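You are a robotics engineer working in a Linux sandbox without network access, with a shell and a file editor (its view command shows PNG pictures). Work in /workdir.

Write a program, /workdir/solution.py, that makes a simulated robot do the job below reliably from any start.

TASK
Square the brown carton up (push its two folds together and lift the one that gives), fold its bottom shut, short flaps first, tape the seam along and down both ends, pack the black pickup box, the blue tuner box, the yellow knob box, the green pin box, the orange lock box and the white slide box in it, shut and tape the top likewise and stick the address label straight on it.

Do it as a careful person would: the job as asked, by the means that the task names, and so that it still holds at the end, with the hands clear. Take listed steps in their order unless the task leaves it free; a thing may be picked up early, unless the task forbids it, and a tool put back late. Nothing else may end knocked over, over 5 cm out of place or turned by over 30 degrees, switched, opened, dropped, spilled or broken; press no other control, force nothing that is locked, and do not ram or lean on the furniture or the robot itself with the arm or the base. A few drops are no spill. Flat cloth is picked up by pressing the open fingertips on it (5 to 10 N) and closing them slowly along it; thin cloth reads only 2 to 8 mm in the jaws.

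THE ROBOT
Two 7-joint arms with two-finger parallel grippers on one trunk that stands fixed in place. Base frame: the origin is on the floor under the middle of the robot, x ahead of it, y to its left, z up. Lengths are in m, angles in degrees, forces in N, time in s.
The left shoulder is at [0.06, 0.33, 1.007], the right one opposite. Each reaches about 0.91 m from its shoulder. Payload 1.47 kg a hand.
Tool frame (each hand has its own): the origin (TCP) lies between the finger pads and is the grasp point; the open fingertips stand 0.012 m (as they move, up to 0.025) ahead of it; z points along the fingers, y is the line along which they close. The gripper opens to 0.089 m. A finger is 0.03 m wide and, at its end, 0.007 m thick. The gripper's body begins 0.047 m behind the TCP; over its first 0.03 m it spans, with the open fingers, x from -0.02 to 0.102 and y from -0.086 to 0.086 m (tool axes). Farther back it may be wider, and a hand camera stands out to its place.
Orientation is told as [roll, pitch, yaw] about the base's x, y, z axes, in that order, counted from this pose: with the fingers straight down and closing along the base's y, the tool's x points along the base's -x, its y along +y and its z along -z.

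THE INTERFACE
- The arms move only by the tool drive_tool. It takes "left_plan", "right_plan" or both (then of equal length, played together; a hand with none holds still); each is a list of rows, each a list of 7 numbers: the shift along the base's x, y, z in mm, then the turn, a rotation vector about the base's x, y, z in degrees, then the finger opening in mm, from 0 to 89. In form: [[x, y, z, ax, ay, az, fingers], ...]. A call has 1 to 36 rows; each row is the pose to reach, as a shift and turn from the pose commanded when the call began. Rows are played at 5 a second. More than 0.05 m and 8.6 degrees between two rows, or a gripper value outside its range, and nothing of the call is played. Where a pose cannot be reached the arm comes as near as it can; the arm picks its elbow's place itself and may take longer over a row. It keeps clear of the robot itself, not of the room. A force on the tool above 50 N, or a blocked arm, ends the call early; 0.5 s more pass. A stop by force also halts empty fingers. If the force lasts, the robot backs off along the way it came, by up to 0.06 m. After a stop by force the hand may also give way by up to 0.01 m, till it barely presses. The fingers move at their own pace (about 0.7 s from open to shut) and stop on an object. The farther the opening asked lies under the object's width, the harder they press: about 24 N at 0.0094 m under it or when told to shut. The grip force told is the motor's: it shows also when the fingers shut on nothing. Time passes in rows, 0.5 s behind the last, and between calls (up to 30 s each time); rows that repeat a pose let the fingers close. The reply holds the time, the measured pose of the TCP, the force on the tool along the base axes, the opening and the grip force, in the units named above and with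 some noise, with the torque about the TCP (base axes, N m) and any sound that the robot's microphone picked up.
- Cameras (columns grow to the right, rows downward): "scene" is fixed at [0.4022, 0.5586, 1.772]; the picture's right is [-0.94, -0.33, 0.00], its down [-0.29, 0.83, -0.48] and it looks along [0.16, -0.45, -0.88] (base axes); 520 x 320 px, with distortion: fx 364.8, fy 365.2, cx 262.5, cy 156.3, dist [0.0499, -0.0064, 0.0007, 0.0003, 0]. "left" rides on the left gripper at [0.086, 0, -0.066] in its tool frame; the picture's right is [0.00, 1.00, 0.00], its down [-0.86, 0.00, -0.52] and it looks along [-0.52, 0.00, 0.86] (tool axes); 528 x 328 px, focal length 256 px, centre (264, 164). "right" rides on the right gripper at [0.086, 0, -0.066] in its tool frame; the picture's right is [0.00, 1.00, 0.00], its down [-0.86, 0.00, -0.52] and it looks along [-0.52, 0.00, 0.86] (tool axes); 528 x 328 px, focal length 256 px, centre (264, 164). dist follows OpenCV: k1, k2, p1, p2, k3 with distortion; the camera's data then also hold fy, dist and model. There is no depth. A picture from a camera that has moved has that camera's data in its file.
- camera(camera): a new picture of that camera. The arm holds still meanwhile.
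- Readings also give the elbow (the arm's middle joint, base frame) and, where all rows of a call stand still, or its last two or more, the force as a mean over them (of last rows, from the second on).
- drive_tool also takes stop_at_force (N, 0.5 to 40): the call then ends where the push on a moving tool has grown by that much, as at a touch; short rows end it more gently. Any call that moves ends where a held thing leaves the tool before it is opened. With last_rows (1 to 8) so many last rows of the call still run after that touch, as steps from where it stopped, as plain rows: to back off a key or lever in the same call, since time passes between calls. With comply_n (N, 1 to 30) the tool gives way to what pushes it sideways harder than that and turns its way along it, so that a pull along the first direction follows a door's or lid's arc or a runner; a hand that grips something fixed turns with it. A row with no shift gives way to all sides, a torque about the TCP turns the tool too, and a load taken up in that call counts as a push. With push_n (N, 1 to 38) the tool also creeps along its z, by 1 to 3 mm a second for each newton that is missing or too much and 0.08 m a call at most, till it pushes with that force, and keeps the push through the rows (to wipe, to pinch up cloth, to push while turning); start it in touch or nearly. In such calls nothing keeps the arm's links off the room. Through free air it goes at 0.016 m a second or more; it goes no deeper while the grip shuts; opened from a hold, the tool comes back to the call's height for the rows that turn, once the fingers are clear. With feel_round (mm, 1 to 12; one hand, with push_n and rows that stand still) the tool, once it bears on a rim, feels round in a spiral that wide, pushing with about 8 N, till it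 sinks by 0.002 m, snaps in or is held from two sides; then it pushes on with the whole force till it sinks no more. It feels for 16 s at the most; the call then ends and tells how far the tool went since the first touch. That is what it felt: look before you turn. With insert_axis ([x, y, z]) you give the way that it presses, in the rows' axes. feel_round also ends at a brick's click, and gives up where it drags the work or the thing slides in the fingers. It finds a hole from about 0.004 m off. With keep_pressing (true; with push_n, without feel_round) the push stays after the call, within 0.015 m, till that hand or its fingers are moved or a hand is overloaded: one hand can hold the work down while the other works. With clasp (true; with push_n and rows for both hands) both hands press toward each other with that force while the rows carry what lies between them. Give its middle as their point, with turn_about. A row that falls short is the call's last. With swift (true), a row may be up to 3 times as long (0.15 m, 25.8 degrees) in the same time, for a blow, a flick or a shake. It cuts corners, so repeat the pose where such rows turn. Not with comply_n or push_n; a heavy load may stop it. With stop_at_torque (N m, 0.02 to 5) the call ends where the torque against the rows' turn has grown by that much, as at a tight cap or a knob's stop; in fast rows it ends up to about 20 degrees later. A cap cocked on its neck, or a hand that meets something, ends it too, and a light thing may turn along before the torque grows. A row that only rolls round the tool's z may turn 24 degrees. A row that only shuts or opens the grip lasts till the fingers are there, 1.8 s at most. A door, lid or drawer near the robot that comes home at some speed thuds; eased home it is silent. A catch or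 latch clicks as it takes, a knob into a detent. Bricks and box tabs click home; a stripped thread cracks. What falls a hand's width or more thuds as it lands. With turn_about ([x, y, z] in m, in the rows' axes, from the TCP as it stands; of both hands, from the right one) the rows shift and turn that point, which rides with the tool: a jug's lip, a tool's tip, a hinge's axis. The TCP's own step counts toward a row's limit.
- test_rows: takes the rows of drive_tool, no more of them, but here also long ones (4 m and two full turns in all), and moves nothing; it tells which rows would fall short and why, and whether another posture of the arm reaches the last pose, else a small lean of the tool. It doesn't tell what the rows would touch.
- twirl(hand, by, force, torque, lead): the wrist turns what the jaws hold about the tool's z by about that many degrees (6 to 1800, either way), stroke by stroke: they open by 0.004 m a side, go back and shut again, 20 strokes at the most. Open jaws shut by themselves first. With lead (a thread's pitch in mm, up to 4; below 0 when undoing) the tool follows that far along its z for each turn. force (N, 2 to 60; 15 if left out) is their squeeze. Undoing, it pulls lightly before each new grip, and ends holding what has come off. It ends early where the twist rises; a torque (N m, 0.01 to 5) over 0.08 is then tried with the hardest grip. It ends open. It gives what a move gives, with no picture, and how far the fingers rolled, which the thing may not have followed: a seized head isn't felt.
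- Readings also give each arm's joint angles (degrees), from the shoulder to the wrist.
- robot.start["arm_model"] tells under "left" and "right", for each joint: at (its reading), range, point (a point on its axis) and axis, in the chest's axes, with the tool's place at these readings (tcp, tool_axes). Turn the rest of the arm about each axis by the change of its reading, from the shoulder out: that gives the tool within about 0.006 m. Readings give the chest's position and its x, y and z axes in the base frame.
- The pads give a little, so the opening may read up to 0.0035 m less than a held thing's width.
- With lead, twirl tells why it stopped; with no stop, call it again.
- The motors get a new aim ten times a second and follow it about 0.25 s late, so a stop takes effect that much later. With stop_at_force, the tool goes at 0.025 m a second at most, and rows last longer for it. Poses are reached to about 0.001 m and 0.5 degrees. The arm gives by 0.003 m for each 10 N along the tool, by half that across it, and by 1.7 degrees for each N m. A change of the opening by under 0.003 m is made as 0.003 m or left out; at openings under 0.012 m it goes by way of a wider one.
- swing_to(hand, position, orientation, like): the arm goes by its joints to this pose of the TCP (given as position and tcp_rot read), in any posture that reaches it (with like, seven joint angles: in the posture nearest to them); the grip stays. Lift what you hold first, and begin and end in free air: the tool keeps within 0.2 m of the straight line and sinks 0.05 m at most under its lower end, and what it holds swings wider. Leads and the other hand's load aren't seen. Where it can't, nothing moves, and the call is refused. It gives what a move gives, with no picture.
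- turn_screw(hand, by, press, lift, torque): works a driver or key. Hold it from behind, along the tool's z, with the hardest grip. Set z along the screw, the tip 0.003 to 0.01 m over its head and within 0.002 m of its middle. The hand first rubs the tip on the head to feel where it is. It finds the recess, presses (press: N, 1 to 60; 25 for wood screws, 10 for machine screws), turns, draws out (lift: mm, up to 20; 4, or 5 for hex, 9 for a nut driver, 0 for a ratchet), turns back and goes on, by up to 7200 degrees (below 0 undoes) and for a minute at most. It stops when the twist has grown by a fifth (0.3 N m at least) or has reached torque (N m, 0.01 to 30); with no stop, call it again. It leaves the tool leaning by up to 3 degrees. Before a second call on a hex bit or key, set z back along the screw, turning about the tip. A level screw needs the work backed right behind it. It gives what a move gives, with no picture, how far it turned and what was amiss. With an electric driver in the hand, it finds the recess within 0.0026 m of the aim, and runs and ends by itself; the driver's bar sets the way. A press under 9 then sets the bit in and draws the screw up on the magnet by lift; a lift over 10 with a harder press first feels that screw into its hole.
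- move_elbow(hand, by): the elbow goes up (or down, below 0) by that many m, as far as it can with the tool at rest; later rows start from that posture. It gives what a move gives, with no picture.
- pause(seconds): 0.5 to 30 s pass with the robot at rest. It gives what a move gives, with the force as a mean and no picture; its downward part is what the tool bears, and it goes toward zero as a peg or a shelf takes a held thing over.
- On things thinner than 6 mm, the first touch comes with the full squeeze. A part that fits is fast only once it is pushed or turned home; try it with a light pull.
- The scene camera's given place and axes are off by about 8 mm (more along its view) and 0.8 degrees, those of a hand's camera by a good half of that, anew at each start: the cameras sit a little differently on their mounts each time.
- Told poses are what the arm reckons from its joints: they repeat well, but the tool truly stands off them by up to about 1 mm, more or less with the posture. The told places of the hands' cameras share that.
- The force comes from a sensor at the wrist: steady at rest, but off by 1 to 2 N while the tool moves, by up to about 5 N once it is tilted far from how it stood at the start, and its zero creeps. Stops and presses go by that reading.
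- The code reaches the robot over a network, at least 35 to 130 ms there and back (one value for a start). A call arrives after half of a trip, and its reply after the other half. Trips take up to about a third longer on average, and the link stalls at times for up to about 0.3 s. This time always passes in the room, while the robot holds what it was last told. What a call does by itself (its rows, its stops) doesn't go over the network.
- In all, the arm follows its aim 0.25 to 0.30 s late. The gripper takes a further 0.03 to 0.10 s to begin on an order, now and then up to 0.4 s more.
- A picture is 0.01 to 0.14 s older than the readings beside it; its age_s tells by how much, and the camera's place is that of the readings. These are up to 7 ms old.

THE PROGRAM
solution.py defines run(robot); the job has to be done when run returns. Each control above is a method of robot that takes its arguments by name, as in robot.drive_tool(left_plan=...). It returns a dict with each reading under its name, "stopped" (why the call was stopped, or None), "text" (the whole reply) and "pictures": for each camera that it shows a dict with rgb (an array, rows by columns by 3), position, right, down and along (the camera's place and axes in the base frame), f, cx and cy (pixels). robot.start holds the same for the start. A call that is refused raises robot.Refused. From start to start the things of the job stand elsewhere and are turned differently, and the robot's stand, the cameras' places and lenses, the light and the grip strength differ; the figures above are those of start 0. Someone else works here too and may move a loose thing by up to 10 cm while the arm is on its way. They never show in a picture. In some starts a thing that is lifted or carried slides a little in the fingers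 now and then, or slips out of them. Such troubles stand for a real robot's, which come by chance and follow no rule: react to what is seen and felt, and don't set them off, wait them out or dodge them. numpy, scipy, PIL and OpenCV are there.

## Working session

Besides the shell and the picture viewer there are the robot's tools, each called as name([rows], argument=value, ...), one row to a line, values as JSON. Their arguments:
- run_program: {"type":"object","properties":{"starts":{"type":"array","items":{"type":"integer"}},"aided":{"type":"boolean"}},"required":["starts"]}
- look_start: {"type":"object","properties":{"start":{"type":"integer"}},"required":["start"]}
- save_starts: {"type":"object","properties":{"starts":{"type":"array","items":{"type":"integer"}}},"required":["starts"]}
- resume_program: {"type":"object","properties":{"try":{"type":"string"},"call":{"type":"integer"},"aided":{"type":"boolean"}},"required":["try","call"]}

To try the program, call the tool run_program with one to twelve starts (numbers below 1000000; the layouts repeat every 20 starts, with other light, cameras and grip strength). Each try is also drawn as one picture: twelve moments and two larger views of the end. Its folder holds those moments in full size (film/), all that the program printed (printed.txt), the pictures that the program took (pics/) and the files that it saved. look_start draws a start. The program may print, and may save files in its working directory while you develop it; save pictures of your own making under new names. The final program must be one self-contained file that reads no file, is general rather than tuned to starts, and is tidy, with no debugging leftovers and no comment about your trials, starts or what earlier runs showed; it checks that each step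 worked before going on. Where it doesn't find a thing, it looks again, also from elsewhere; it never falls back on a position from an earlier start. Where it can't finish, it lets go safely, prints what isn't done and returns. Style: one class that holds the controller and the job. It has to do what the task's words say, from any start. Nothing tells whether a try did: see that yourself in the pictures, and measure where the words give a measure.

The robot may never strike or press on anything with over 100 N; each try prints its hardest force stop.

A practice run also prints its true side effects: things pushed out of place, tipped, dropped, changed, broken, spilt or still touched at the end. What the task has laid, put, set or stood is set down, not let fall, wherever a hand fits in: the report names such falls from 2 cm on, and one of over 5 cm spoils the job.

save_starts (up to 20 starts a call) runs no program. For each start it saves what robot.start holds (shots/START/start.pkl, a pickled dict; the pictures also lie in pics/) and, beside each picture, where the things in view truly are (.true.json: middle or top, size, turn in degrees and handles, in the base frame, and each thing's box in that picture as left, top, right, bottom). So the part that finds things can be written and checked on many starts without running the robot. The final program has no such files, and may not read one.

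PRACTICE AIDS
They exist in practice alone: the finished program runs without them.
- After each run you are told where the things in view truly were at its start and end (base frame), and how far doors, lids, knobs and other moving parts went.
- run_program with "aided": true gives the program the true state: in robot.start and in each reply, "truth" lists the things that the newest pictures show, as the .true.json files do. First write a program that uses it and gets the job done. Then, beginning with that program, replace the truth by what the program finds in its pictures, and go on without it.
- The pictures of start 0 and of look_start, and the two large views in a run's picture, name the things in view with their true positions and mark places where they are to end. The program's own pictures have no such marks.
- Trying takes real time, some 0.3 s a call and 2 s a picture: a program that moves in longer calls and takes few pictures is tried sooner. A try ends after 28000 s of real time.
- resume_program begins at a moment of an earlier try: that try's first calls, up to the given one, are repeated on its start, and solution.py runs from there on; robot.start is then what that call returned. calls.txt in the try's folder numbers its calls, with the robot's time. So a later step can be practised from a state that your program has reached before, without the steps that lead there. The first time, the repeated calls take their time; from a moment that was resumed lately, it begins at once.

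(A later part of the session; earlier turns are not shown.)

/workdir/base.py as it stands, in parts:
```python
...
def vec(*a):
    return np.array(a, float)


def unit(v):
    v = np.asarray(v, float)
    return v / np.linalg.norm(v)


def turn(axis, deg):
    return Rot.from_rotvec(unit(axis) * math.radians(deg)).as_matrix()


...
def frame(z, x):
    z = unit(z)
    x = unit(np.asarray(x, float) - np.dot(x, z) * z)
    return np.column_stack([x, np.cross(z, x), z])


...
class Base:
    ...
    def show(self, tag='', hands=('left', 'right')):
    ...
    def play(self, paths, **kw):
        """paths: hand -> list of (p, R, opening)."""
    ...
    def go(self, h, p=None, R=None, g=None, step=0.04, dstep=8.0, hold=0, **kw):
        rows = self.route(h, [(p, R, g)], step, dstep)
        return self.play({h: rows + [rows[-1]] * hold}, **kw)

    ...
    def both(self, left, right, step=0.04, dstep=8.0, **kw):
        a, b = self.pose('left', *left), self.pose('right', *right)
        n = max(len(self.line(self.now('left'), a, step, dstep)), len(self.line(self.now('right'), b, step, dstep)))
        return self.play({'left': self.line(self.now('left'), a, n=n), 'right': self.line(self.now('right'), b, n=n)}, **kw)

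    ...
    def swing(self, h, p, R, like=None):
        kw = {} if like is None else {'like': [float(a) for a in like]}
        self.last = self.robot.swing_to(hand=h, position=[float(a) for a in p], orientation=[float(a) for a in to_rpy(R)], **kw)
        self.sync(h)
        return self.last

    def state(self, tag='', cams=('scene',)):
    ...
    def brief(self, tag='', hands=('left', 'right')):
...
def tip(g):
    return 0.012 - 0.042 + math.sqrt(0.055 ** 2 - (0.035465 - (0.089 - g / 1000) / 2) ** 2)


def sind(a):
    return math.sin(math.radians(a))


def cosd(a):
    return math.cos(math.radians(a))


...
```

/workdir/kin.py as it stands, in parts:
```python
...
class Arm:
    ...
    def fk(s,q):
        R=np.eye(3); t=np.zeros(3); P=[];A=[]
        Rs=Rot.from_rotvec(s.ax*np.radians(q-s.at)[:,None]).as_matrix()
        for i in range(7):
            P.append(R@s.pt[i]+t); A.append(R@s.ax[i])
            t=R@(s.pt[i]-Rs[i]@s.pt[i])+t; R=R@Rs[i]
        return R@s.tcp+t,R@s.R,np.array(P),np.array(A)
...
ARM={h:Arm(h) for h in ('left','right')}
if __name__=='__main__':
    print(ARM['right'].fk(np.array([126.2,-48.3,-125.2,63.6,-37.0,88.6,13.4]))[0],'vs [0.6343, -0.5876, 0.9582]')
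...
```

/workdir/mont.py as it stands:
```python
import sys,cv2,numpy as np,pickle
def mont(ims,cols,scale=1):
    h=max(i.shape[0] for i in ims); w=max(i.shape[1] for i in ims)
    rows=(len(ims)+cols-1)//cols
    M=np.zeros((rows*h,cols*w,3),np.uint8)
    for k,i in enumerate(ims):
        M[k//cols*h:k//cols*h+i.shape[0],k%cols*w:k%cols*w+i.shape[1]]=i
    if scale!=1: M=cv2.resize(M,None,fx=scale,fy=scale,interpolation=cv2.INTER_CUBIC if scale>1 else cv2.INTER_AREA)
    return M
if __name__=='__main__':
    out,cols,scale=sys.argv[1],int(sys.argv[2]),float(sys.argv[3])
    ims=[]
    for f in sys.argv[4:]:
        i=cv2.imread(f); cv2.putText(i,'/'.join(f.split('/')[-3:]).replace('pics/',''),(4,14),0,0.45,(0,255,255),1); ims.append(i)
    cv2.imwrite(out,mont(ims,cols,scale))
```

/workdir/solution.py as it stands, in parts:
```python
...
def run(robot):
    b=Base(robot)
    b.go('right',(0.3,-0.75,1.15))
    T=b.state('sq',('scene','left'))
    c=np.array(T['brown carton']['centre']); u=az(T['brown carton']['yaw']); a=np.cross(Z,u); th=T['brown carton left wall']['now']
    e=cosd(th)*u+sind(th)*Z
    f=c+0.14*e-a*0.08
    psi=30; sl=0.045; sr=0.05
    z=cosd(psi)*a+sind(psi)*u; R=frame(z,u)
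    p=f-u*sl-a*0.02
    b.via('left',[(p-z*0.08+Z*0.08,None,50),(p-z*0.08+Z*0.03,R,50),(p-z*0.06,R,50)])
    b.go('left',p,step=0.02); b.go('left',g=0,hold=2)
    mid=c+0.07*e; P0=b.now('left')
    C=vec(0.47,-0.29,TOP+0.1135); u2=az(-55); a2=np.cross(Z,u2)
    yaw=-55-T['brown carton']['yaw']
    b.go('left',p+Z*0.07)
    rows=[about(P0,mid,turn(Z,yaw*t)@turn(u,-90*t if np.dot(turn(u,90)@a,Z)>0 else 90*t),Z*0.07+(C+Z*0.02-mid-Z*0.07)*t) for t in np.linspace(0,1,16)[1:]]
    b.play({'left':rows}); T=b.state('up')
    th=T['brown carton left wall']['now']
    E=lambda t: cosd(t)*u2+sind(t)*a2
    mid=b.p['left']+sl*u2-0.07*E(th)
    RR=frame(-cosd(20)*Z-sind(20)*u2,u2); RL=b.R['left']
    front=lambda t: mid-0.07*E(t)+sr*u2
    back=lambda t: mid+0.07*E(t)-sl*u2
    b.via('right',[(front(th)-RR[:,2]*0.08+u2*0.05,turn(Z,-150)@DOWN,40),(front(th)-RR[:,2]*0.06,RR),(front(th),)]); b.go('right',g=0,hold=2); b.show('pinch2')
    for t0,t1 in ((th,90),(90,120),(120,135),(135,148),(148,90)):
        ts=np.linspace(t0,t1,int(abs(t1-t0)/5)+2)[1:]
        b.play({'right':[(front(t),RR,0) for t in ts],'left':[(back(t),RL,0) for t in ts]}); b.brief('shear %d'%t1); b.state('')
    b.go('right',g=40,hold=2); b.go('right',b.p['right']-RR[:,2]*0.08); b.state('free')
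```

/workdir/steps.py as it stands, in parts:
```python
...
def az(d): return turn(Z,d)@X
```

resume_program(try="runs/020_start14", call=9, aided=true)

```text
start 14: the program crashed; ended at 26 s after 3 calls; force stops 0; side effects: none; picture: runs/022_start14/film.png
truly, at the start (base frame, m): brown carton middle [0.464, -0.237, 0.852], turned -79.0 degrees; black pickup box middle [0.36, -0.028, 0.866], turned -79.0 degrees; brown carton inside top [0.425, -0.244, 0.923], turned -79.0 degrees; blue tuner box middle [0.362, 0.112, 0.865], turned -70.0 degrees; yellow knob box middle [0.375, 0.217, 0.863], turned 93.0 degrees; green pin box middle [0.451, 0.009, 0.861], turned 152.0 degrees; orange lock box middle [0.543, 0.042, 0.863], turned -96.0 degrees; white slide box middle [0.478, 0.148, 0.865], turned 162.0 degrees; address label middle [0.62, -0.111, 0.932], turned -90.0 degrees; brown carton left bottom flap middle [0.381, -0.217, 0.858], turned to 0.0 degrees (shut 90.0, open 0.0); brown carton front bottom flap middle [0.384, -0.252, 0.852], turned to 0.0 degrees (shut 90.0, open 0.0); brown carton left wall middle [0.457, -0.203, 0.858], turned to 2.0 degrees (shut 90.0, open 0.0); brown carton back bottom flap middle [0.41, -0.39, 0.861], turned to 0.0 degrees (shut 90.0, open 0.0); brown carton left top flap middle [0.533, -0.188, 0.858], turned to 0.0 degrees (shut 90.0, open 0.0); brown carton back wall middle [0.49, -0.375, 0.861], turned to 178.0 degrees (shut 90.0, open 0.0); brown carton right bottom flap middle [0.42, -0.423, 0.854], turned to -0.0 degrees (shut 90.0, open 0.0)
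truly, at the end (base frame, m): black pickup box middle [0.36, -0.028, 0.866], turned -79.0 degrees; blue tuner box middle [0.362, 0.112, 0.865], turned -70.0 degrees; yellow knob box middle [0.375, 0.217, 0.863], turned 93.0 degrees; green pin box middle [0.451, 0.009, 0.861], turned 152.0 degrees; orange lock box middle [0.543, 0.042, 0.863], turned -96.0 degrees; white slide box middle [0.478, 0.148, 0.865], turned 162.0 degrees; brown carton left wall middle [0.453, -0.186, 0.902], turned to 42.5 degrees (shut 90.0, open 0.0); brown carton left bottom flap middle [0.377, -0.201, 0.902], turned to 0.0 degrees (shut 90.0, open 0.0); brown carton left top flap middle [0.529, -0.171, 0.902], turned to 0.0 degrees (shut 90.0, open 0.0); label feeder middle [0.673, -0.111, 0.893], turned -90.0 degrees; red tape gun middle [0.508, -0.579, 0.879], turned -3.0 degrees; carton leaflet middle [0.781, 0.128, 0.963], turned -90.0 degrees
truly, parts that move: brown carton left bottom flap turns from 90 (shut) to 0 (open) degrees: 0 at the start, 0 to 0 on the way, 0 at the end; brown carton front bottom flap turns from 90 (shut) to 0 (open) degrees: 0 at the start, 0 to 0.1 on the way, 0.1 at the end; brown carton left wall turns from 90 (shut) to 0 (open) degrees: 2 at the start, 2 to 42.5 on the way, 42.5 at the end; brown carton back bottom flap turns from 90 (shut) to 0 (open) degrees: 0 at the start, 0 to 0 on the way, 0 at the end; brown carton left top flap turns from 90 (shut) to 0 (open) degrees: 0 at the start, 0 to 0 on the way, 0 at the end; brown carton back wall turns from 90 (shut) to 0 (open) degrees: 178 at the start, 137.5 to 178 on the way, 137.5 at the end; brown carton right bottom flap turns from 90 (shut) to 0 (open) degrees: -0 at the start, -0 to -0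 on the way, -0 at the end; brown carton back top flap turns from 90 (shut) to 0 (open) degrees: 0 at the start, 0 to 0 on the way, 0 at the end
<sq> t=25.8 carton None yaw None tilt None | lw=42 lbf=0 ltf=0 bw=138 bbf=0 btf=0
Traceback (most recent call last):
  File "solution.py", line 7, in run
    c=np.array(T['brown carton']['centre']); u=az(T['brown carton']['yaw']); a=np.cross(Z,u); th=T['brown carton left wall']['now']
               ~^^^^^^^^^^^^^^^^
KeyError: 'brown carton'
```

```bash
cd /workdir && python3 - <<'EOF'
s=open('solution.py').read()
s=s.replace("""    T=b.state('sq',('scene','left'))
    c=np.array(T['brown carton']['centre']); u=az(T['brown carton']['yaw']); a=np.cross(Z,u); th=T['brown carton left wall']['now']
""","""    c=vec(0.463,-0.239,0.852); u=az(-79); a=np.cross(Z,u); th=42.5
""").replace("yaw=-55-T['brown carton']['yaw']","yaw=-55+79").replace("th=T['brown carton left wall']['now']","th=46")
open('solution.py','w').write(s)
EOF
```

```text
(no output)
```

resume_program(try="runs/020_start14", call=9, aided=true)

```text
start 14: the program ran to its end; ended at 60 s after 22 calls; force stops 0; side effects: sh carton back bottom is still touched; picture: runs/023_start14/film.png
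truly, at the start (base frame, m): brown carton middle [0.464, -0.237, 0.852], turned -79.0 degrees; black pickup box middle [0.36, -0.028, 0.866], turned -79.0 degrees; brown carton inside top [0.425, -0.244, 0.923], turned -79.0 degrees; blue tuner box middle [0.362, 0.112, 0.865], turned -70.0 degrees; yellow knob box middle [0.375, 0.217, 0.863], turned 93.0 degrees; green pin box middle [0.451, 0.009, 0.861], turned 152.0 degrees; orange lock box middle [0.543, 0.042, 0.863], turned -96.0 degrees; white slide box middle [0.478, 0.148, 0.865], turned 162.0 degrees; address label middle [0.62, -0.111, 0.932], turned -90.0 degrees; brown carton left bottom flap middle [0.381, -0.217, 0.858], turned to 0.0 degrees (shut 90.0, open 0.0); brown carton front bottom flap middle [0.384, -0.252, 0.852], turned to 0.0 degrees (shut 90.0, open 0.0); brown carton left wall middle [0.457, -0.203, 0.858], turned to 2.0 degrees (shut 90.0, open 0.0); brown carton back bottom flap middle [0.41, -0.39, 0.861], turned to 0.0 degrees (shut 90.0, open 0.0); brown carton left top flap middle [0.533, -0.188, 0.858], turned to 0.0 degrees (shut 90.0, open 0.0); brown carton back wall middle [0.49, -0.375, 0.861], turned to 178.0 degrees (shut 90.0, open 0.0); brown carton right bottom flap middle [0.42, -0.423, 0.854], turned to -0.0 degrees (shut 90.0, open 0.0)
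truly, at the end (base frame, m): brown carton middle [0.405, -0.328, 0.978], turned -55.0 degrees; black pickup box middle [0.36, -0.028, 0.866], turned -79.0 degrees; brown carton inside top [0.463, -0.288, 1.02], turned -55.0 degrees; blue tuner box middle [0.362, 0.112, 0.865], turned -70.0 degrees; yellow knob box middle [0.375, 0.217, 0.863], turned 93.0 degrees; white slide box middle [0.478, 0.148, 0.865], turned 162.0 degrees; brown carton back bottom flap middle [0.527, -0.255, 1.064], turned to -1.6 degrees (shut 90.0, open 0.0); brown carton left bottom flap middle [0.404, -0.205, 1.057], turned to 0.0 degrees (shut 90.0, open 0.0); brown carton back wall middle [0.529, -0.254, 0.983], turned to 94.2 degrees (shut 90.0, open 0.0); brown carton right bottom flap middle [0.526, -0.38, 1.057], turned to -0.0 degrees (shut 90.0, open 0.0); brown carton front bottom flap middle [0.404, -0.329, 1.059], turned to 1.1 degrees (shut 90.0, open 0.0); brown carton left wall middle [0.406, -0.204, 0.98], turned to 85.8 degrees (shut 90.0, open 0.0); brown carton back top flap middle [0.531, -0.253, 0.901], turned to 0.0 degrees (shut 90.0, open 0.0); brown carton right wall middle [0.528, -0.379, 0.98], turned to 85.8 degrees (shut 90.0, open 0.0); brown carton left top flap middle [0.408, -0.202, 0.903], turned to 0.0 degrees (shut 90.0, open 0.0); brown carton front top flap middle [0.408, -0.326, 0.896], turned to 1.2 degrees (shut 90.0, open 0.0)
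truly, parts that move: brown carton left bottom flap turns from 90 (shut) to 0 (open) degrees: 0 at the start, 0 to 0 on the way, 0 at the end; brown carton front bottom flap turns from 90 (shut) to 0 (open) degrees: 0 at the start, 0 to 2.2 on the way, 1.1 at the end; brown carton left wall turns from 90 (shut) to 0 (open) degrees: 2 at the start, 2 to 135 on the way, 85.8 at the end; brown carton back bottom flap turns from 90 (shut) to 0 (open) degrees: 0 at the start, -3 to 0.8 on the way, -1.6 at the end; brown carton left top flap turns from 90 (shut) to 0 (open) degrees: 0 at the start, 0 to 0 on the way, 0 at the end; brown carton back wall turns from 90 (shut) to 0 (open) degrees: 178 at the start, 45 to 178 on the way, 94.2 at the end; brown carton right bottom flap turns from 90 (shut) to 0 (open) degrees: -0 at the start, -0 to -0 on the way, -0 at the end; brown carton back top flap turns from 90 (shut) to 0 (open) degrees: 0 at the start, 0 to 0 on the way, 0 at the end
<up> t=38.5 carton None yaw None tilt None | bbf=-2 bw=134 lbf=0 lw=46 btf=0 ltf=0
[pinch2] t=45.6 stop=None
   l p=[0.5131, -0.2684, 1.084] rot=[-0.4, 30.0, 124.9] F=[2.1, -0.2, -0.9] T=[0.06, -0.15, 0.1] w=0.0036 gf=22.1 q=[48.0, 35.7, 7.8, 59.9, -4.9, 54.6, -0.1]
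   r p=[0.428, -0.3249, 1.0833] rot=[0.1, -20.0, 125.0] F=[-2.9, -0.1, -0.2] T=[0.01, 0.01, 0.07] w=0.0036 gf=22.0 q=[65.0, 60.3, -122.3, 102.1, 52.4, 130.5, 2.3]
[shear 90] t=48.3 l: p=[0.5005, -0.2169, 1.0837] F=[1.6, 0.3, -1.0] r: p=[0.4394, -0.3771, 1.0836] F=[-2.5, -0.4, -0.1] 
<> t=48.3 carton [0.412, -0.336, 0.979] yaw -54.0 tilt 88 | bbf=-1 fbf=2 rbf=-0 lbf=0 bw=90 rw=90 lw=90 btf=0 ftf=1 ltf=0 rtf=-0
[shear 120] t=50.5 l: p=[0.4736, -0.1937, 1.0837] F=[1.9, 1.5, -1.2] r: p=[0.4676, -0.3999, 1.0837] F=[-2.8, -2.2, 0.1] 
<> t=50.5 carton [0.44, -0.359, 0.979] yaw -54.0 tilt 88 | bbf=-1 fbf=2 rbf=-0 lbf=0 bw=61 lw=119 rw=119 btf=0 ltf=0 ftf=1
[shear 135] t=52.0 l: p=[0.4557, -0.1887, 1.0846] F=[1.0, 0.8, -0.1] r: p=[0.4852, -0.4055, 1.0842] F=[-1.8, -1.4, -0.4] 
<> t=52.0 carton [0.458, -0.366, 0.981] yaw -54.0 tilt 89 | bbf=-1 fbf=2 rbf=-0 lbf=0 bw=45 rw=135 lw=135 ltf=0 rtf=-0 btf=0
[shear 148] t=53.4 l: p=[0.445, -0.1876, 1.0837] F=[11.2, -10.0, -1.1] r: p=[0.4992, -0.402, 1.0829] F=[-12.2, 9.5, 0.1] 
<> t=53.4 carton [0.469, -0.365, 0.98] yaw -47.0 tilt 88 | bbf=-3 fbf=1 rbf=-0 lbf=0 bw=45 rw=135 lw=135 rtf=-0 ltf=0 btf=0
[shear 90] t=56.5 l: p=[0.5013, -0.2168, 1.0838] F=[1.8, 1.7, -0.5] r: p=[0.4399, -0.3769, 1.0839] F=[-3.0, -1.7, -0.2] 
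<> t=56.5 carton [0.412, -0.337, 0.981] yaw -55.0 tilt 89 | bbf=0 fbf=1 rbf=-0 lbf=0 bw=90 rw=90 lw=90 btf=0 ftf=1 rtf=-0 ltf=0
<free> t=59.7 carton [0.405, -0.328, 0.978] yaw -55.0 tilt 88 | bbf=-2 lbf=0 bw=94 rbf=-0 fbf=1 lw=86 btf=0 rw=86 ltf=0 ftf=1 rtf=-0
```

```bash
cd /workdir
tail -3 runs/023_start14/calls.txt; cat > solution.py <<'EOF'
import sys; sys.path.insert(0,'/workdir')
from steps import *
def run(robot):
    b=Base(robot); b.g['left']=0
    b.go('left',b.p['left']-Z*0.016,step=0.005); b.go('left',g=40,hold=2); b.go('left',b.p['left']-b.R['left'][:,2]*0.08)
    T=b.state('down',('scene','left','right'))
    for n in ('left bottom flap','back bottom flap','right bottom flap','front bottom flap'): print(n,T['brown carton '+n]['pivot'],T['brown carton '+n]['centre'])
    pl,pr=(np.array(T['brown carton %s bottom flap'%n]['pivot']) for n in ('left','right'))
    C=(pl+pr)/2; u=unit((pr-pl)*[1,1,0]); H=np.linalg.norm(pr-pl)/2
    def fin(sg,phi,up=0):
        i=u*sg; R=frame(sind(20)*i-cosd(20)*Z,u)
        w=sind(phi)*i+cosd(phi)*Z; n=-cosd(phi)*i+sind(phi)*Z
        r=np.interp(phi,[0,90],[0.045,0.036])
        return C-i*H+w*r+n*(0.002+0.015*abs(sind(phi-70)))-R[:,2]*tip(0)+Z*up,R,0
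    b.both(fin(1,-12,0.05),fin(-1,-12,0.05)); b.both(fin(1,-12),fin(-1,-12)); b.brief('start')
    def arc(t0,t1,hold=0):
        ts=list(np.linspace(t0,t1,int(abs(t1-t0)/10)+2)[1:])+[t1]*hold
        b.play({'left':[fin(1,t) for t in ts],'right':[fin(-1,t) for t in ts]}); b.brief('flap %d'%t1); b.state('',('left',))
    arc(-12,10); arc(10,30); arc(30,60); arc(60,92,3); arc(92,10); arc(10,120,3); arc(120,30); arc(30,135,3); arc(135,50)
EOF
```

```text
29 58.2 s drive_tool
30 59.7 s drive_tool
31 59.8 s camera
```

resume_program(try="runs/023_start14", call=31, aided=true)

```text
start 14: the program crashed; ended at 66 s after 8 calls; force stops 0; side effects: none; picture: runs/024_start14/film.png
truly, at the start (base frame, m): brown carton middle [0.464, -0.237, 0.852], turned -79.0 degrees; black pickup box middle [0.36, -0.028, 0.866], turned -79.0 degrees; brown carton inside top [0.425, -0.244, 0.923], turned -79.0 degrees; blue tuner box middle [0.362, 0.112, 0.865], turned -70.0 degrees; yellow knob box middle [0.375, 0.217, 0.863], turned 93.0 degrees; green pin box middle [0.451, 0.009, 0.861], turned 152.0 degrees; orange lock box middle [0.543, 0.042, 0.863], turned -96.0 degrees; white slide box middle [0.478, 0.148, 0.865], turned 162.0 degrees; address label middle [0.62, -0.111, 0.932], turned -90.0 degrees; brown carton left bottom flap middle [0.381, -0.217, 0.858], turned to 0.0 degrees (shut 90.0, open 0.0); brown carton front bottom flap middle [0.384, -0.252, 0.852], turned to 0.0 degrees (shut 90.0, open 0.0); brown carton left wall middle [0.457, -0.203, 0.858], turned to 2.0 degrees (shut 90.0, open 0.0); brown carton back bottom flap middle [0.41, -0.39, 0.861], turned to 0.0 degrees (shut 90.0, open 0.0); brown carton left top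 flap middle [0.533, -0.188, 0.858], turned to 0.0 degrees (shut 90.0, open 0.0); brown carton back wall middle [0.49, -0.375, 0.861], turned to 178.0 degrees (shut 90.0, open 0.0); brown carton right bottom flap middle [0.42, -0.423, 0.854], turned to -0.0 degrees (shut 90.0, open 0.0)
truly, at the end (base frame, m): brown carton middle [0.404, -0.327, 0.966], turned -55.0 degrees; black pickup box middle [0.36, -0.028, 0.866], turned -79.0 degrees; brown carton inside top [0.462, -0.286, 1.006], turned -55.0 degrees; blue tuner box middle [0.362, 0.112, 0.865], turned -70.0 degrees; green pin box middle [0.451, 0.009, 0.861], turned 152.0 degrees; orange lock box middle [0.543, 0.042, 0.863], turned -96.0 degrees; white slide box middle [0.478, 0.148, 0.865], turned 162.0 degrees; address label middle [0.62, -0.111, 0.932], turned -90.0 degrees; brown carton right bottom flap middle [0.527, -0.379, 1.044], turned to -0.3 degrees (shut 90.0, open 0.0); brown carton left bottom flap middle [0.404, -0.203, 1.044], turned to 0.0 degrees (shut 90.0, open 0.0); brown carton right wall middle [0.527, -0.379, 0.966], turned to 84.9 degrees (shut 90.0, open 0.0); brown carton left wall middle [0.404, -0.204, 0.966], turned to 84.9 degrees (shut 90.0, open 0.0); brown carton back bottom flap middle [0.528, -0.255, 1.048], turned to 0.1 degrees (shut 90.0, open 0.0); brown carton front bottom flap middle [0.404, -0.327, 1.048], turned to 1.4 degrees (shut 90.0, open 0.0); brown carton right top flap middle [0.527, -0.379, 0.889], turned to -0.0 degrees (shut 90.0, open 0.0); brown carton back wall middle [0.528, -0.255, 0.966], turned to 95.1 degrees (shut 90.0, open 0.0)
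truly, parts that move: brown carton left bottom flap turns from 90 (shut) to 0 (open) degrees: 0 at the start, 0 to 0 on the way, 0 at the end; brown carton front bottom flap turns from 90 (shut) to 0 (open) degrees: 0 at the start, 0 to 2.5 on the way, 1.4 at the end; brown carton left wall turns from 90 (shut) to 0 (open) degrees: 2 at the start, 2 to 135 on the way, 84.9 at the end; brown carton back bottom flap turns from 90 (shut) to 0 (open) degrees: 0 at the start, -3.4 to 0.8 on the way, 0.1 at the end; brown carton left top flap turns from 90 (shut) to 0 (open) degrees: 0 at the start, 0 to 0 on the way, 0 at the end; brown carton back wall turns from 90 (shut) to 0 (open) degrees: 178 at the start, 45 to 178 on the way, 95.1 at the end; brown carton right bottom flap turns from 90 (shut) to 0 (open) degrees: -0 at the start, -0.3 to -0 on the way, -0.3 at the end; brown carton back top flap turns from 90 (shut) to 0 (open) degrees: 0 at the start, 0 to 0 on the way, 0 at the end
<down> t=63.7 carton [0.404, -0.327, 0.966] yaw -55.0 tilt 90 | lbf=0 bbf=0 rbf=-0 fbf=1 lw=85 bw=95 rw=85 ltf=0 btf=0 rtf=-0
left bottom flap [0.404, -0.203, 1.008] [0.404, -0.203, 1.044]
back bottom flap [0.528, -0.255, 1.012] [0.528, -0.255, 1.048]
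right bottom flap [0.527, -0.379, 1.008] [0.527, -0.379, 1.044]
front bottom flap [0.404, -0.327, 1.012] [0.404, -0.327, 1.048]
[reach] t=66.3 stop=None
   l p=[0.3844, -0.1746, 1.0899] rot=[0.3, 20.2, 125.1] F=[-0.5, 0.0, 0.1] T=[-0.01, -0.06, 0.04] w=0.0 gf=19.7 q=[45.8, 8.1, 12.7, 93.9, -3.0, 58.0, 4.3]
   r p=[0.5471, -0.4068, 1.0703] rot=[-0.3, -20.2, 124.8] F=[-0.4, 0.0, -0.3] T=[0.02, -0.05, -0.03] w=0.0 gf=20.2 q=[35.1, 49.7, -94.3, 73.6, 56.2, 123.5, 12.3]
   left hand out of reach, approached as far as the arm can: row 2 (row 2: the arm would meet the other arm; short by 0.018 m and 0.0 degrees)
Traceback (most recent call last):
  File "solution.py", line 15, in run
    b.both(fin(1,-12,0.05),fin(-1,-12,0.05)); b.both(fin(1,-12),fin(-1,-12)); b.brief('start')
                                              ~~~~~~^^^^^^^^^^^^^^^^^^^^^^^^
  File "/workdir/base.py", line 151, in both
    return self.play({'left': self.line(self.now('left'), a, n=n), 'right': self.line(self.now('right'), b, n=n)}, **kw)
           ~~~~~~~~~^^^^^^^^^^^^^^^^^^^^^^^^^^^^^^^^^^^^^^^^^^^^^^^^^^^^^^^^^^^^^^^^^^^^^^^^^^^^^^^^^^^^^^^^^^^^^^^^^^^^
  File "/workdir/base.py", line 98, in play
    raise SystemError('reach')
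SystemError: reach
```

```bash
cd /workdir && python3 -c "
from kin import *
np.set_printoptions(precision=3,suppress=True)
for h,q in (('left',[45.8, 8.1, 12.7, 93.9, -3.0, 58.0, 4.3]),('right',[35.1, 49.7, -94.3, 73.6, 56.2, 123.5, 12.3])):
    p,R,P,A=ARM[h].fk(np.array(q)); print(h,p); print(P[[1,3,5,6]])
"; python3 mont.py v/m.png 2 1 runs/024_start14/film/11* runs/024_start14/film/08*
```

```text
left [ 0.384 -0.175  1.09 ]
[[ 0.06   0.33   1.007]
 [ 0.116  0.256  1.29 ]
 [ 0.3   -0.043  1.296]
 [ 0.355 -0.132  1.231]]
right [ 0.547 -0.407  1.07 ]
[[ 0.06  -0.33   1.007]
 [ 0.271 -0.246  1.199]
 [ 0.541 -0.43   1.328]
 [ 0.576 -0.45   1.211]]
```

View /workdir/v/m.png

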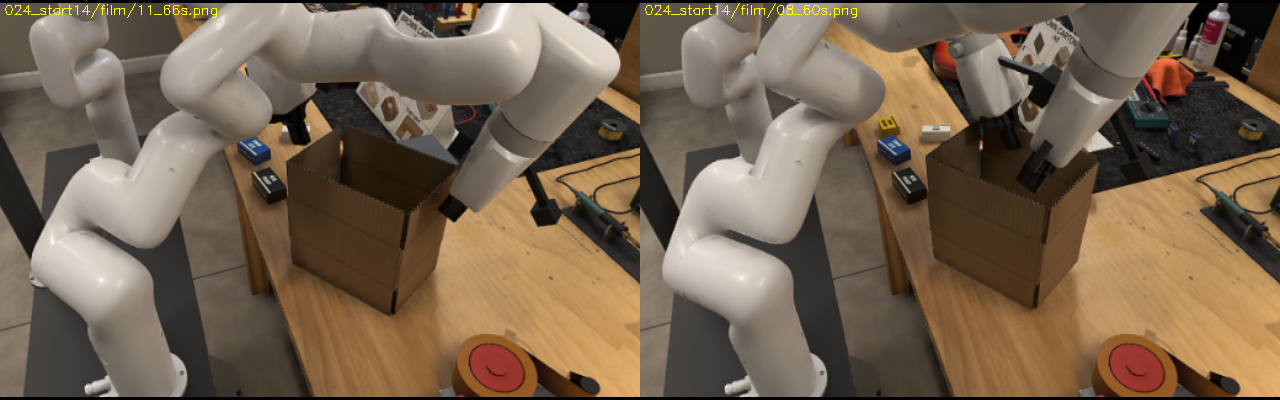

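```bash
cd /workdir && cat >> kin.py <<'EOF'
def swivel(h,P):
    n=unit(P[5]-P[1]); up=unit(Z-n*n[2]); side=np.cross(up,n)*(1 if h=='left' else -1)
    e=P[3]-P[1]
    return math.degrees(math.atan2(e@side,e@up))
def posture(h,p,R,sw=25,seeds=None):
    """joint angles that reach the pose with the elbow swung out by about sw degrees"""
    A=ARM[h]; best=None
    az=math.degrees(math.atan2(p[1]-A.pt[0][1],p[0]-A.pt[0][0]))*(-1 if h=='left' else 1)
    for q in seeds or [[az,0,0,90,j5,j6,j7] for j5,j6 in ((0,80),(70,40),(-70,40),(0,-30)) for j7 in (-120,0,120)]:
        q=np.array(q,float)
        for it in range(60):
            pp,RR,P,AX=A.fk(q)
            e=np.r_[p-pp,0.25*Rot.from_matrix(R@RR.T).as_rotvec()]
            J=np.vstack([np.cross(AX,pp-P).T,0.25*AX.T])
            dq=np.degrees(J.T@np.linalg.solve(J@J.T+1e-4*np.eye(6),e))
            nul=np.linalg.svd(J)[2][-1]
            cost=lambda q: ((swivel(h,A.fk(q)[2])-sw)/30)**2+np.sum(np.clip(1-np.minimum(q-A.rng[:,0],A.rng[:,1]-q)/35,0,None)**2)*4
            c0,c1,c2=cost(q),cost(q+nul*2),cost(q-nul*2)
            st=float(np.clip(-(c1-c2)/max(c1+c2-2*c0,1e-3),-8,8)) if it<45 else 0
            dq=dq*min(1,25/max(1e-9,abs(dq).max()))+nul*st
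            q=np.clip(q+dq,A.rng[:,0]+2,A.rng[:,1]-2)
            if np.linalg.norm(e)<3e-4 and abs(st)<0.3: break
        c=cost(q)+(100 if np.linalg.norm(e)>1e-3 else 0)+abs(q[4])/400
        if best is None or c<best[0]: best=(c,q)
    return best[1],best[0]
EOF
sed -i "s/^if __name__=='__main__':/if False:/" kin.py
cat >> steps.py <<'EOF'
from kin import posture,swivel,ARM
def settle(b,h,p,R,g=None,sw=25):
    q,c=posture(h,p,R,sw)
    if c>=100: print('   !! no posture',h,p)
    b.swing(h,p,R,like=q)
    got=np.array(b.last[h+'_joint angles'])
    if abs(got-q).max()>6: print('   posture asked',np.round(q),'got',np.round(got))
    if g is not None and abs(g-b.g[h])>1: b.go(h,g=g,hold=2)
EOF
python3 - <<'EOF'
s=open('/workdir/solution.py').read()
s=s.replace("""b=Base(robot); b.g['left']=0
    b.go('left',b.p['left']-Z*0.016,step=0.005); b.go('left',g=40,hold=2); b.go('left',b.p['left']-b.R['left'][:,2]*0.08)
    T=b.state('down',('scene','left','right'))
    for n in ('left bottom flap','back bottom flap','right bottom flap','front bottom flap'): print(n,T['brown carton '+n]['pivot'],T['brown carton '+n]['centre'])
    pl,pr=(np.array(T['brown carton %s bottom flap'%n]['pivot']) for n in ('left','right'))
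""","""b=Base(robot)
    pl,pr=vec(0.404,-0.203,1.008),vec(0.527,-0.379,1.008)
""").replace("b.both(fin(1,-12,0.05),fin(-1,-12,0.05));","settle(b,'right',*fin(-1,-12,0.05)); settle(b,'left',*fin(1,-12,0.05)); b.show();")
open('/workdir/solution.py','w').write(s)
EOF
tail -8 runs/024_start14/calls.txt; time python3 -c "
from kin import *
u=turn(Z,-55)@X
print(posture('right',vec(0.547,-0.407,1.12),frame(-sind(20)*u-cosd(20)*Z,u)))"
```

```text
32 61.1 s drive_tool
33 62.5 s drive_tool
34 63.7 s drive_tool
35 63.8 s camera
36 63.9 s camera
37 64.0 s camera
38 65.3 s drive_tool
39 66.3 s drive_tool
(array([-50.37597983,  25.78247476,  51.22025387,  66.3529646 ,
        -3.7530863 , 108.71865588,  54.12033783]), np.float64(0.009382746988685041))
real	0m0.457s
user	0m0.599s
sys	0m0.044s
```

resume_program(try="runs/024_start14", call=37, aided=true)

```text
start 14: the program crashed; ended at 94 s after 20 calls; force stops 1, the hardest at 54 N; side effects: sh carton left bottom is still touched; sh carton right bottom is still touched; picture: runs/025_start14/film.png
truly, at the start (base frame, m): brown carton middle [0.464, -0.237, 0.852], turned -79.0 degrees; black pickup box middle [0.36, -0.028, 0.866], turned -79.0 degrees; brown carton inside top [0.425, -0.244, 0.923], turned -79.0 degrees; blue tuner box middle [0.362, 0.112, 0.865], turned -70.0 degrees; yellow knob box middle [0.375, 0.217, 0.863], turned 93.0 degrees; green pin box middle [0.451, 0.009, 0.861], turned 152.0 degrees; orange lock box middle [0.543, 0.042, 0.863], turned -96.0 degrees; white slide box middle [0.478, 0.148, 0.865], turned 162.0 degrees; address label middle [0.62, -0.111, 0.932], turned -90.0 degrees; brown carton left bottom flap middle [0.381, -0.217, 0.858], turned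 to 0.0 degrees (shut 90.0, open 0.0); brown carton front bottom flap middle [0.384, -0.252, 0.852], turned to 0.0 degrees (shut 90.0, open 0.0); brown carton left wall middle [0.457, -0.203, 0.858], turned to 2.0 degrees (shut 90.0, open 0.0); brown carton back bottom flap middle [0.41, -0.39, 0.861], turned to 0.0 degrees (shut 90.0, open 0.0); brown carton left top flap middle [0.533, -0.188, 0.858], turned to 0.0 degrees (shut 90.0, open 0.0); brown carton back wall middle [0.49, -0.375, 0.861], turned to 178.0 degrees (shut 90.0, open 0.0); brown carton right bottom flap middle [0.42, -0.423, 0.854], turned to -0.0 degrees (shut 90.0, open 0.0)
truly, at the end (base frame, m): brown carton middle [0.411, -0.347, 0.966], turned -34.0 degrees; black pickup box middle [0.36, -0.028, 0.866], turned -79.0 degrees; brown carton inside top [0.451, -0.288, 1.006], turned -34.0 degrees; blue tuner box middle [0.362, 0.112, 0.865], turned -70.0 degrees; yellow knob box middle [0.375, 0.217, 0.863], turned 93.0 degrees; green pin box middle [0.451, 0.009, 0.861], turned 152.0 degrees; orange lock box middle [0.543, 0.042, 0.863], turned -96.0 degrees; white slide box middle [0.478, 0.148, 0.865], turned 162.0 degrees; address label middle [0.62, -0.111, 0.932], turned -90.0 degrees; brown carton right bottom flap middle [0.526, -0.334, 1.022], turned to 67.5 degrees (shut 90.0, open 0.0); brown carton left bottom flap middle [0.397, -0.259, 1.022], turned to 67.2 degrees (shut 90.0, open 0.0); brown carton right wall middle [0.55, -0.357, 0.966], turned to 78.9 degrees (shut 90.0, open 0.0); brown carton left wall middle [0.374, -0.236, 0.966], turned to 78.9 degrees (shut 90.0, open 0.0); brown carton back bottom flap middle [0.521, -0.234, 1.045], turned to -23.2 degrees (shut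 90.0, open 0.0); brown carton front bottom flap middle [0.403, -0.359, 1.045], turned to -22.8 degrees (shut 90.0, open 0.0); brown carton back wall middle [0.513, -0.246, 0.966], turned to 101.1 degrees (shut 90.0, open 0.0)
truly, parts that move: brown carton left bottom flap turns from 90 (shut) to 0 (open) degrees: 0 at the start, -0.7 to 67.2 on the way, 67.2 at the end; brown carton front bottom flap turns from 90 (shut) to 0 (open) degrees: 0 at the start, -34.5 to 1.5 on the way, -22.8 at the end; brown carton left wall turns from 90 (shut) to 0 (open) degrees: 2 at the start, 2 to 85.5 on the way, 78.9 at the end; brown carton back bottom flap turns from 90 (shut) to 0 (open) degrees: 0 at the start, -32.6 to 1.3 on the way, -23.2 at the end; brown carton left top flap turns from 90 (shut) to 0 (open) degrees: 0 at the start, -0.8 to 0 on the way, -0.8 at the end; brown carton back wall turns from 90 (shut) to 0 (open) degrees: 178 at the start, 94.5 to 178 on the way, 101.1 at the end; brown carton right bottom flap turns from 90 (shut) to 0 (open) degrees: -0 at the start, -0.4 to 67.5 on the way, 67.5 at the end; brown carton back top flap turns from 90 (shut) to 0 (open) degrees: 0 at the start, 0 to 0 on the way, 0 at the end
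0 ltf=-1
[flap 92] t=82.0 l: p=[0.4148, -0.227, 1.0552] F=[-10.2, 12.9, 22.0] r: p=[0.5133, -0.3601, 1.05] F=[0.8, -6.7, 23.1] 
<> t=82.0 carton [0.397, -0.327, 0.966] yaw -33.0 tilt 90 | rbf=50 lbf=59 rw=66 lw=66 bbf=-25 fbf=-34 bw=114 rtf=0 ltf=-1
[flap 10] t=84.6 l: p=[0.3948, -0.1903, 1.0764] F=[-0.3, 0.1, -0.1] r: p=[0.5357, -0.3915, 1.0764] F=[-0.7, -0.1, -0.2] 
<> t=84.6 carton [0.4, -0.33, 0.966] yaw -34.0 tilt 90 | lbf=31 rbf=24 lw=72 rw=72 bbf=-10 fbf=-15 bw=108
[flap 120] t=88.4 l: p=[0.4183, -0.2276, 1.0486] F=[-7.2, 14.7, 29.7] r: p=[0.5119, -0.3605, 1.0444] F=[-3.5, -8.5, 35.5] 
<> t=88.4 carton [0.404, -0.338, 0.966] yaw -34.0 tilt 90 | rbf=65 lbf=66 rw=72 lw=72 bbf=-32 fbf=-34 bw=108 rtf=0 ltf=-1
[flap 30] t=91.3 l: p=[0.4055, -0.2056, 1.0725] F=[-0.2, -0.1, 0.1] r: p=[0.526, -0.3771, 1.0731] F=[-0.6, -0.3, -0.1] 
<> t=91.3 carton [0.406, -0.341, 0.966] yaw -35.0 tilt 90 | rbf=33 lbf=36 rw=77 lw=77 bbf=-14 fbf=-16 bw=103
[stop] t=94.5 stop=stopped in row 13 (right hand): the force on the tool passed its limit at 54 N (the readings are from after the stop); the commanded pose is now the measured one
   l p=[0.4217, -0.2262, 1.0483] rot=[-0.4, 22.1, 125.5] F=[-1.5, 5.0, 4.5] T=[-0.01, -0.05, 0.05] w=0.0 gf=20.5 q=[13.8, 31.9, 59.3, 83.5, -36.2, 59.6, 22.6]
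   r p=[0.5144, -0.3614, 1.0454] rot=[-1.1, -20.3, 125.2] F=[1.0, -5.4, 5.4] T=[0.04, 0.0, 0.01] w=0.0 gf=20.2 q=[-54.3, 9.2, 46.4, 95.8, 8.9, 90.9, 46.6]
   stops so far: 1, the hardest at 54 N | stopped in row 13 (right hand): the force on the tool passed its limit at 54 N (the readings are from after the stop); the commanded pose is now the measured one
Traceback (most recent call last):
  File "solution.py", line 16, in run
    arc(-12,10); arc(10,30); arc(30,60); arc(60,92,3); arc(92,10); arc(10,120,3); arc(120,30); arc(30,135,3); arc(135,50)
                                                                                               ~~~^^^^^^^^^^
  File "solution.py", line 15, in arc
    b.play({'left':[fin(1,t) for t in ts],'right':[fin(-1,t) for t in ts]}); b.brief('flap %d'%t1); b.state('',('left',))
    ~~~~~~^^^^^^^^^^^^^^^^^^^^^^^^^^^^^^^^^^^^^^^^^^^^^^^^^^^^^^^^^^^^^^^^^
  File "/workdir/base.py", line 112, in play
    raise SystemError('stop')
SystemError: stop
```

```bash
cd /workdir && head -16 runs/025_start14/printed.txt | cut -c1-200; python3 mont.py v/m.png 2 1.2 $(ls runs/025_start14/pics/*left.png | sed -n '2,4p') runs/025_start14/film/11*
```

```text
[] t=74.5 stop=None
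   l p=[0.3843, -0.1752, 1.1216] rot=[0.1, 20.0, 125.0] F=[-0.3, 0.3, 0.1] T=[-0.04, -0.04, 0.01] w=0.0 gf=20.3 q=[0.1, 19.6, 70.1, 87.0, -23.9, 67.1, 16.5]
   r p=[0.5466, -0.4069, 1.1213] rot=[0.3, -20.1, 125.0] F=[-0.5, -0.2, -0.1] T=[0.02, -0.08, -0.03] w=0.0 gf=19.9 q=[-47.6, 25.0, 47.0, 65.6, -2.2, 109.3, 53.0]
[start] t=75.7 l: p=[0.3838, -0.1786, 1.0882] F=[-0.3, 1.0, 14.7] r: p=[0.5464, -0.4068, 1.0719] F=[-0.8, -0.3, -0.2] 
[flap 10] t=77.0 l: p=[0.395, -0.191, 1.0756] F=[-0.4, 0.0, 0.0] r: p=[0.536, -0.3918, 1.0765] F=[-0.7, 0.0, -0.5] 
<> t=77.0 carton [0.409, -0.341, 0.966] yaw -33.0 tilt 90 | rbf=0 lbf=27 bbf=1 lw=84 rw=84 fbf=-1 bw=96
[flap 30] t=78.3 l: p=[0.4036, -0.2056, 1.0749] F=[-3.2, 2.9, 3.5] r: p=[0.527, -0.3785, 1.0744] F=[2.5, -2.8, 1.2] 
<> t=78.3 carton [0.4, -0.33, 0.966] yaw -33.0 tilt 90 | rbf=10 lbf=30 rw=70 lw=70 bbf=-1 fbf=-9 bw=110
[flap 60] t=79.9 l: p=[0.4138, -0.2217, 1.061] F=[-7.3, 8.5, 9.6] r: p=[0.5164, -0.3645, 1.0619] F=[4.0, -6.9, 12.5] 
<> t=79.9 carton [0.398, -0.325, 0.966] yaw -33.0 tilt 90 | rbf=33 lbf=53 rw=67 lw=67 bbf=-12 fbf=-27 bw=113 rtf=0 ltf=-1
[flap 92] t=82.0 l: p=[0.4148, -0.227, 1.0552] F=[-10.2, 12.9, 22.0] r: p=[0.5133, -0.3601, 1.05] F=[0.8, -6.7, 23.1] 
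<> t=82.0 carton [0.397, -0.327, 0.966] yaw -33.0 tilt 90 | rbf=50 lbf=59 rw=66 lw=66 bbf=-25 fbf=-34 bw=114 rtf=0 ltf=-1
[flap 10] t=84.6 l: p=[0.3948, -0.1903, 1.0764] F=[-0.3, 0.1, -0.1] r: p=[0.5357, -0.3915, 1.0764] F=[-0.7, -0.1, -0.2] 
<> t=84.6 carton [0.4, -0.33, 0.966] yaw -34.0 tilt 90 | lbf=31 rbf=24 lw=72 rw=72 bbf=-10 fbf=-15 bw=108
[flap 120] t=88.4 l: p=[0.4183, -0.2276, 1.0486] F=[-7.2, 14.7, 29.7] r: p=[0.5119, -0.3605, 1.0444] F=[-3.5, -8.5, 35.5] 
<> t=88.4 carton [0.404, -0.338, 0.966] yaw -34.0 tilt 90 | rbf=65 lbf=66 rw=72 lw=72 bbf=-32 fbf=-34 bw=108 rtf=0 ltf=-1
```

View /workdir/v/m.png

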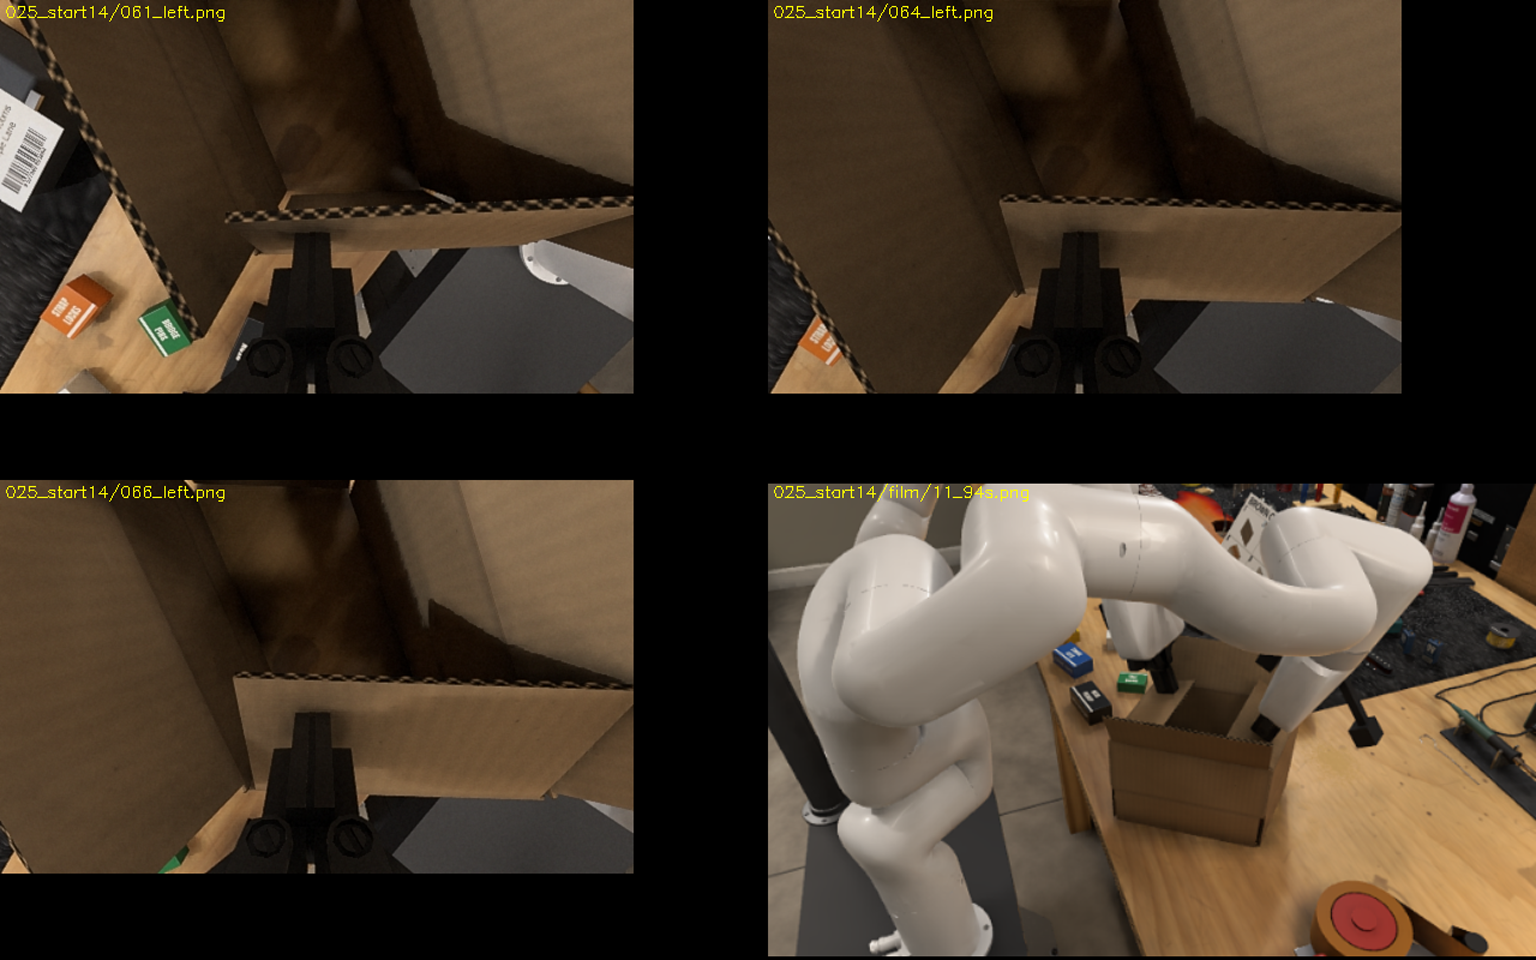

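```bash
cd /workdir && python3 - <<'EOF'
s=open('/workdir/solution.py').read()
s=s.replace("settle(b,'right',*fin(-1,-12,0.05)); settle(b,'left',*fin(1,-12,0.05)); b.show();","b.both((b.p['left']+vec(-0.03,0.08,0.08),),(b.p['right']+vec(0,-0.1,0.06),)); settle(b,'right',*fin(-1,-12,0.13)); settle(b,'left',*fin(1,-12,0.13)); b.state('');")
open('/workdir/solution.py','w').write(s)
EOF
```

```text
(no output)
```

resume_program(try="runs/024_start14", call=37, aided=true)

```text
start 14: the program crashed; ended at 67 s after 2 calls; force stops 0; side effects: none; picture: runs/026_start14/film.png
truly, at the start (base frame, m): brown carton middle [0.464, -0.237, 0.852], turned -79.0 degrees; black pickup box middle [0.36, -0.028, 0.866], turned -79.0 degrees; brown carton inside top [0.425, -0.244, 0.923], turned -79.0 degrees; blue tuner box middle [0.362, 0.112, 0.865], turned -70.0 degrees; yellow knob box middle [0.375, 0.217, 0.863], turned 93.0 degrees; green pin box middle [0.451, 0.009, 0.861], turned 152.0 degrees; orange lock box middle [0.543, 0.042, 0.863], turned -96.0 degrees; white slide box middle [0.478, 0.148, 0.865], turned 162.0 degrees; address label middle [0.62, -0.111, 0.932], turned -90.0 degrees; brown carton left bottom flap middle [0.381, -0.217, 0.858], turned to 0.0 degrees (shut 90.0, open 0.0); brown carton front bottom flap middle [0.384, -0.252, 0.852], turned to 0.0 degrees (shut 90.0, open 0.0); brown carton left wall middle [0.457, -0.203, 0.858], turned to 2.0 degrees (shut 90.0, open 0.0); brown carton back bottom flap middle [0.41, -0.39, 0.861], turned to 0.0 degrees (shut 90.0, open 0.0); brown carton left top flap middle [0.533, -0.188, 0.858], turned to 0.0 degrees (shut 90.0, open 0.0); brown carton back wall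 middle [0.49, -0.375, 0.861], turned to 178.0 degrees (shut 90.0, open 0.0); brown carton right bottom flap middle [0.42, -0.423, 0.854], turned to -0.0 degrees (shut 90.0, open 0.0)
truly, at the end (base frame, m): brown carton middle [0.404, -0.327, 0.966], turned -55.0 degrees; black pickup box middle [0.36, -0.028, 0.866], turned -79.0 degrees; brown carton inside top [0.462, -0.286, 1.006], turned -55.0 degrees; green pin box middle [0.451, 0.009, 0.861], turned 152.0 degrees; orange lock box middle [0.543, 0.042, 0.863], turned -96.0 degrees; white slide box middle [0.478, 0.148, 0.865], turned 162.0 degrees; address label middle [0.62, -0.111, 0.932], turned -90.0 degrees; brown carton left bottom flap middle [0.404, -0.203, 1.044], turned to 0.0 degrees (shut 90.0, open 0.0); brown carton right bottom flap middle [0.527, -0.379, 1.044], turned to -0.3 degrees (shut 90.0, open 0.0); brown carton back bottom flap middle [0.528, -0.255, 1.048], turned to 0.1 degrees (shut 90.0, open 0.0); brown carton front bottom flap middle [0.404, -0.327, 1.048], turned to 1.4 degrees (shut 90.0, open 0.0); brown carton left wall middle [0.404, -0.204, 0.966], turned to 84.9 degrees (shut 90.0, open 0.0); brown carton right wall middle [0.527, -0.379, 0.966], turned to 84.9 degrees (shut 90.0, open 0.0); brown carton back wall middle [0.528, -0.255, 0.966], turned to 95.1 degrees (shut 90.0, open 0.0); brown carton left top flap middle [0.404, -0.204, 0.889], turned to 0.0 degrees (shut 90.0, open 0.0); red tape gun middle [0.508, -0.579, 0.879], turned -3.0 degrees
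truly, parts that move: brown carton left bottom flap turns from 90 (shut) to 0 (open) degrees: 0 at the start, 0 to 0 on the way, 0 at the end; brown carton front bottom flap turns from 90 (shut) to 0 (open) degrees: 0 at the start, 0 to 1.4 on the way, 1.4 at the end; brown carton left wall turns from 90 (shut) to 0 (open) degrees: 2 at the start, 2 to 84.9 on the way, 84.9 at the end; brown carton back bottom flap turns from 90 (shut) to 0 (open) degrees: 0 at the start, 0 to 0.1 on the way, 0.1 at the end; brown carton left top flap turns from 90 (shut) to 0 (open) degrees: 0 at the start, 0 to 0 on the way, 0 at the end; brown carton back wall turns from 90 (shut) to 0 (open) degrees: 178 at the start, 95.1 to 178 on the way, 95.1 at the end; brown carton right bottom flap turns from 90 (shut) to 0 (open) degrees: -0 at the start, -0.3 to -0 on the way, -0.3 at the end; brown carton right wall turns from 90 (shut) to 0 (open) degrees: 84.9 at the start, 84.9 to 84.9 on the way, 84.9 at the end
   !! no posture right [ 0.54655477 -0.4069808   1.20130269]
Traceback (most recent call last):
  File "solution.py", line 12, in run
    b.both((b.p['left']+vec(-0.03,0.08,0.08),),(b.p['right']+vec(0,-0.1,0.06),)); settle(b,'right',*fin(-1,-12,0.13)); settle(b,'left',*fin(1,-12,0.13)); b.state(''); b.both(fin(1,-12),fin(-1,-12)); b.brief('start')
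                                                                                  ~~~~~~^^^^^^^^^^^^^^^^^^^^^^^^^^^^^
  File "/workdir/steps.py", line 32, in settle
    b.swing(h,p,R,like=q)
    ~~~~~~~^^^^^^^^^^^^^^
  File "/workdir/base.py", line 168, in swing
    self.last = self.robot.swing_to(hand=h, position=[float(a) for a in p], orientation=[float(a) for a in to_rpy(R)], **kw)
                ~~~~~~~~~~~~~~~~~~~^^^^^^^^^^^^^^^^^^^^^^^^^^^^^^^^^^^^^^^^^^^^^^^^^^^^^^^^^^^^^^^^^^^^^^^^^^^^^^^^^^^^^^^^^
Refused: it found no way there; nothing moved
```

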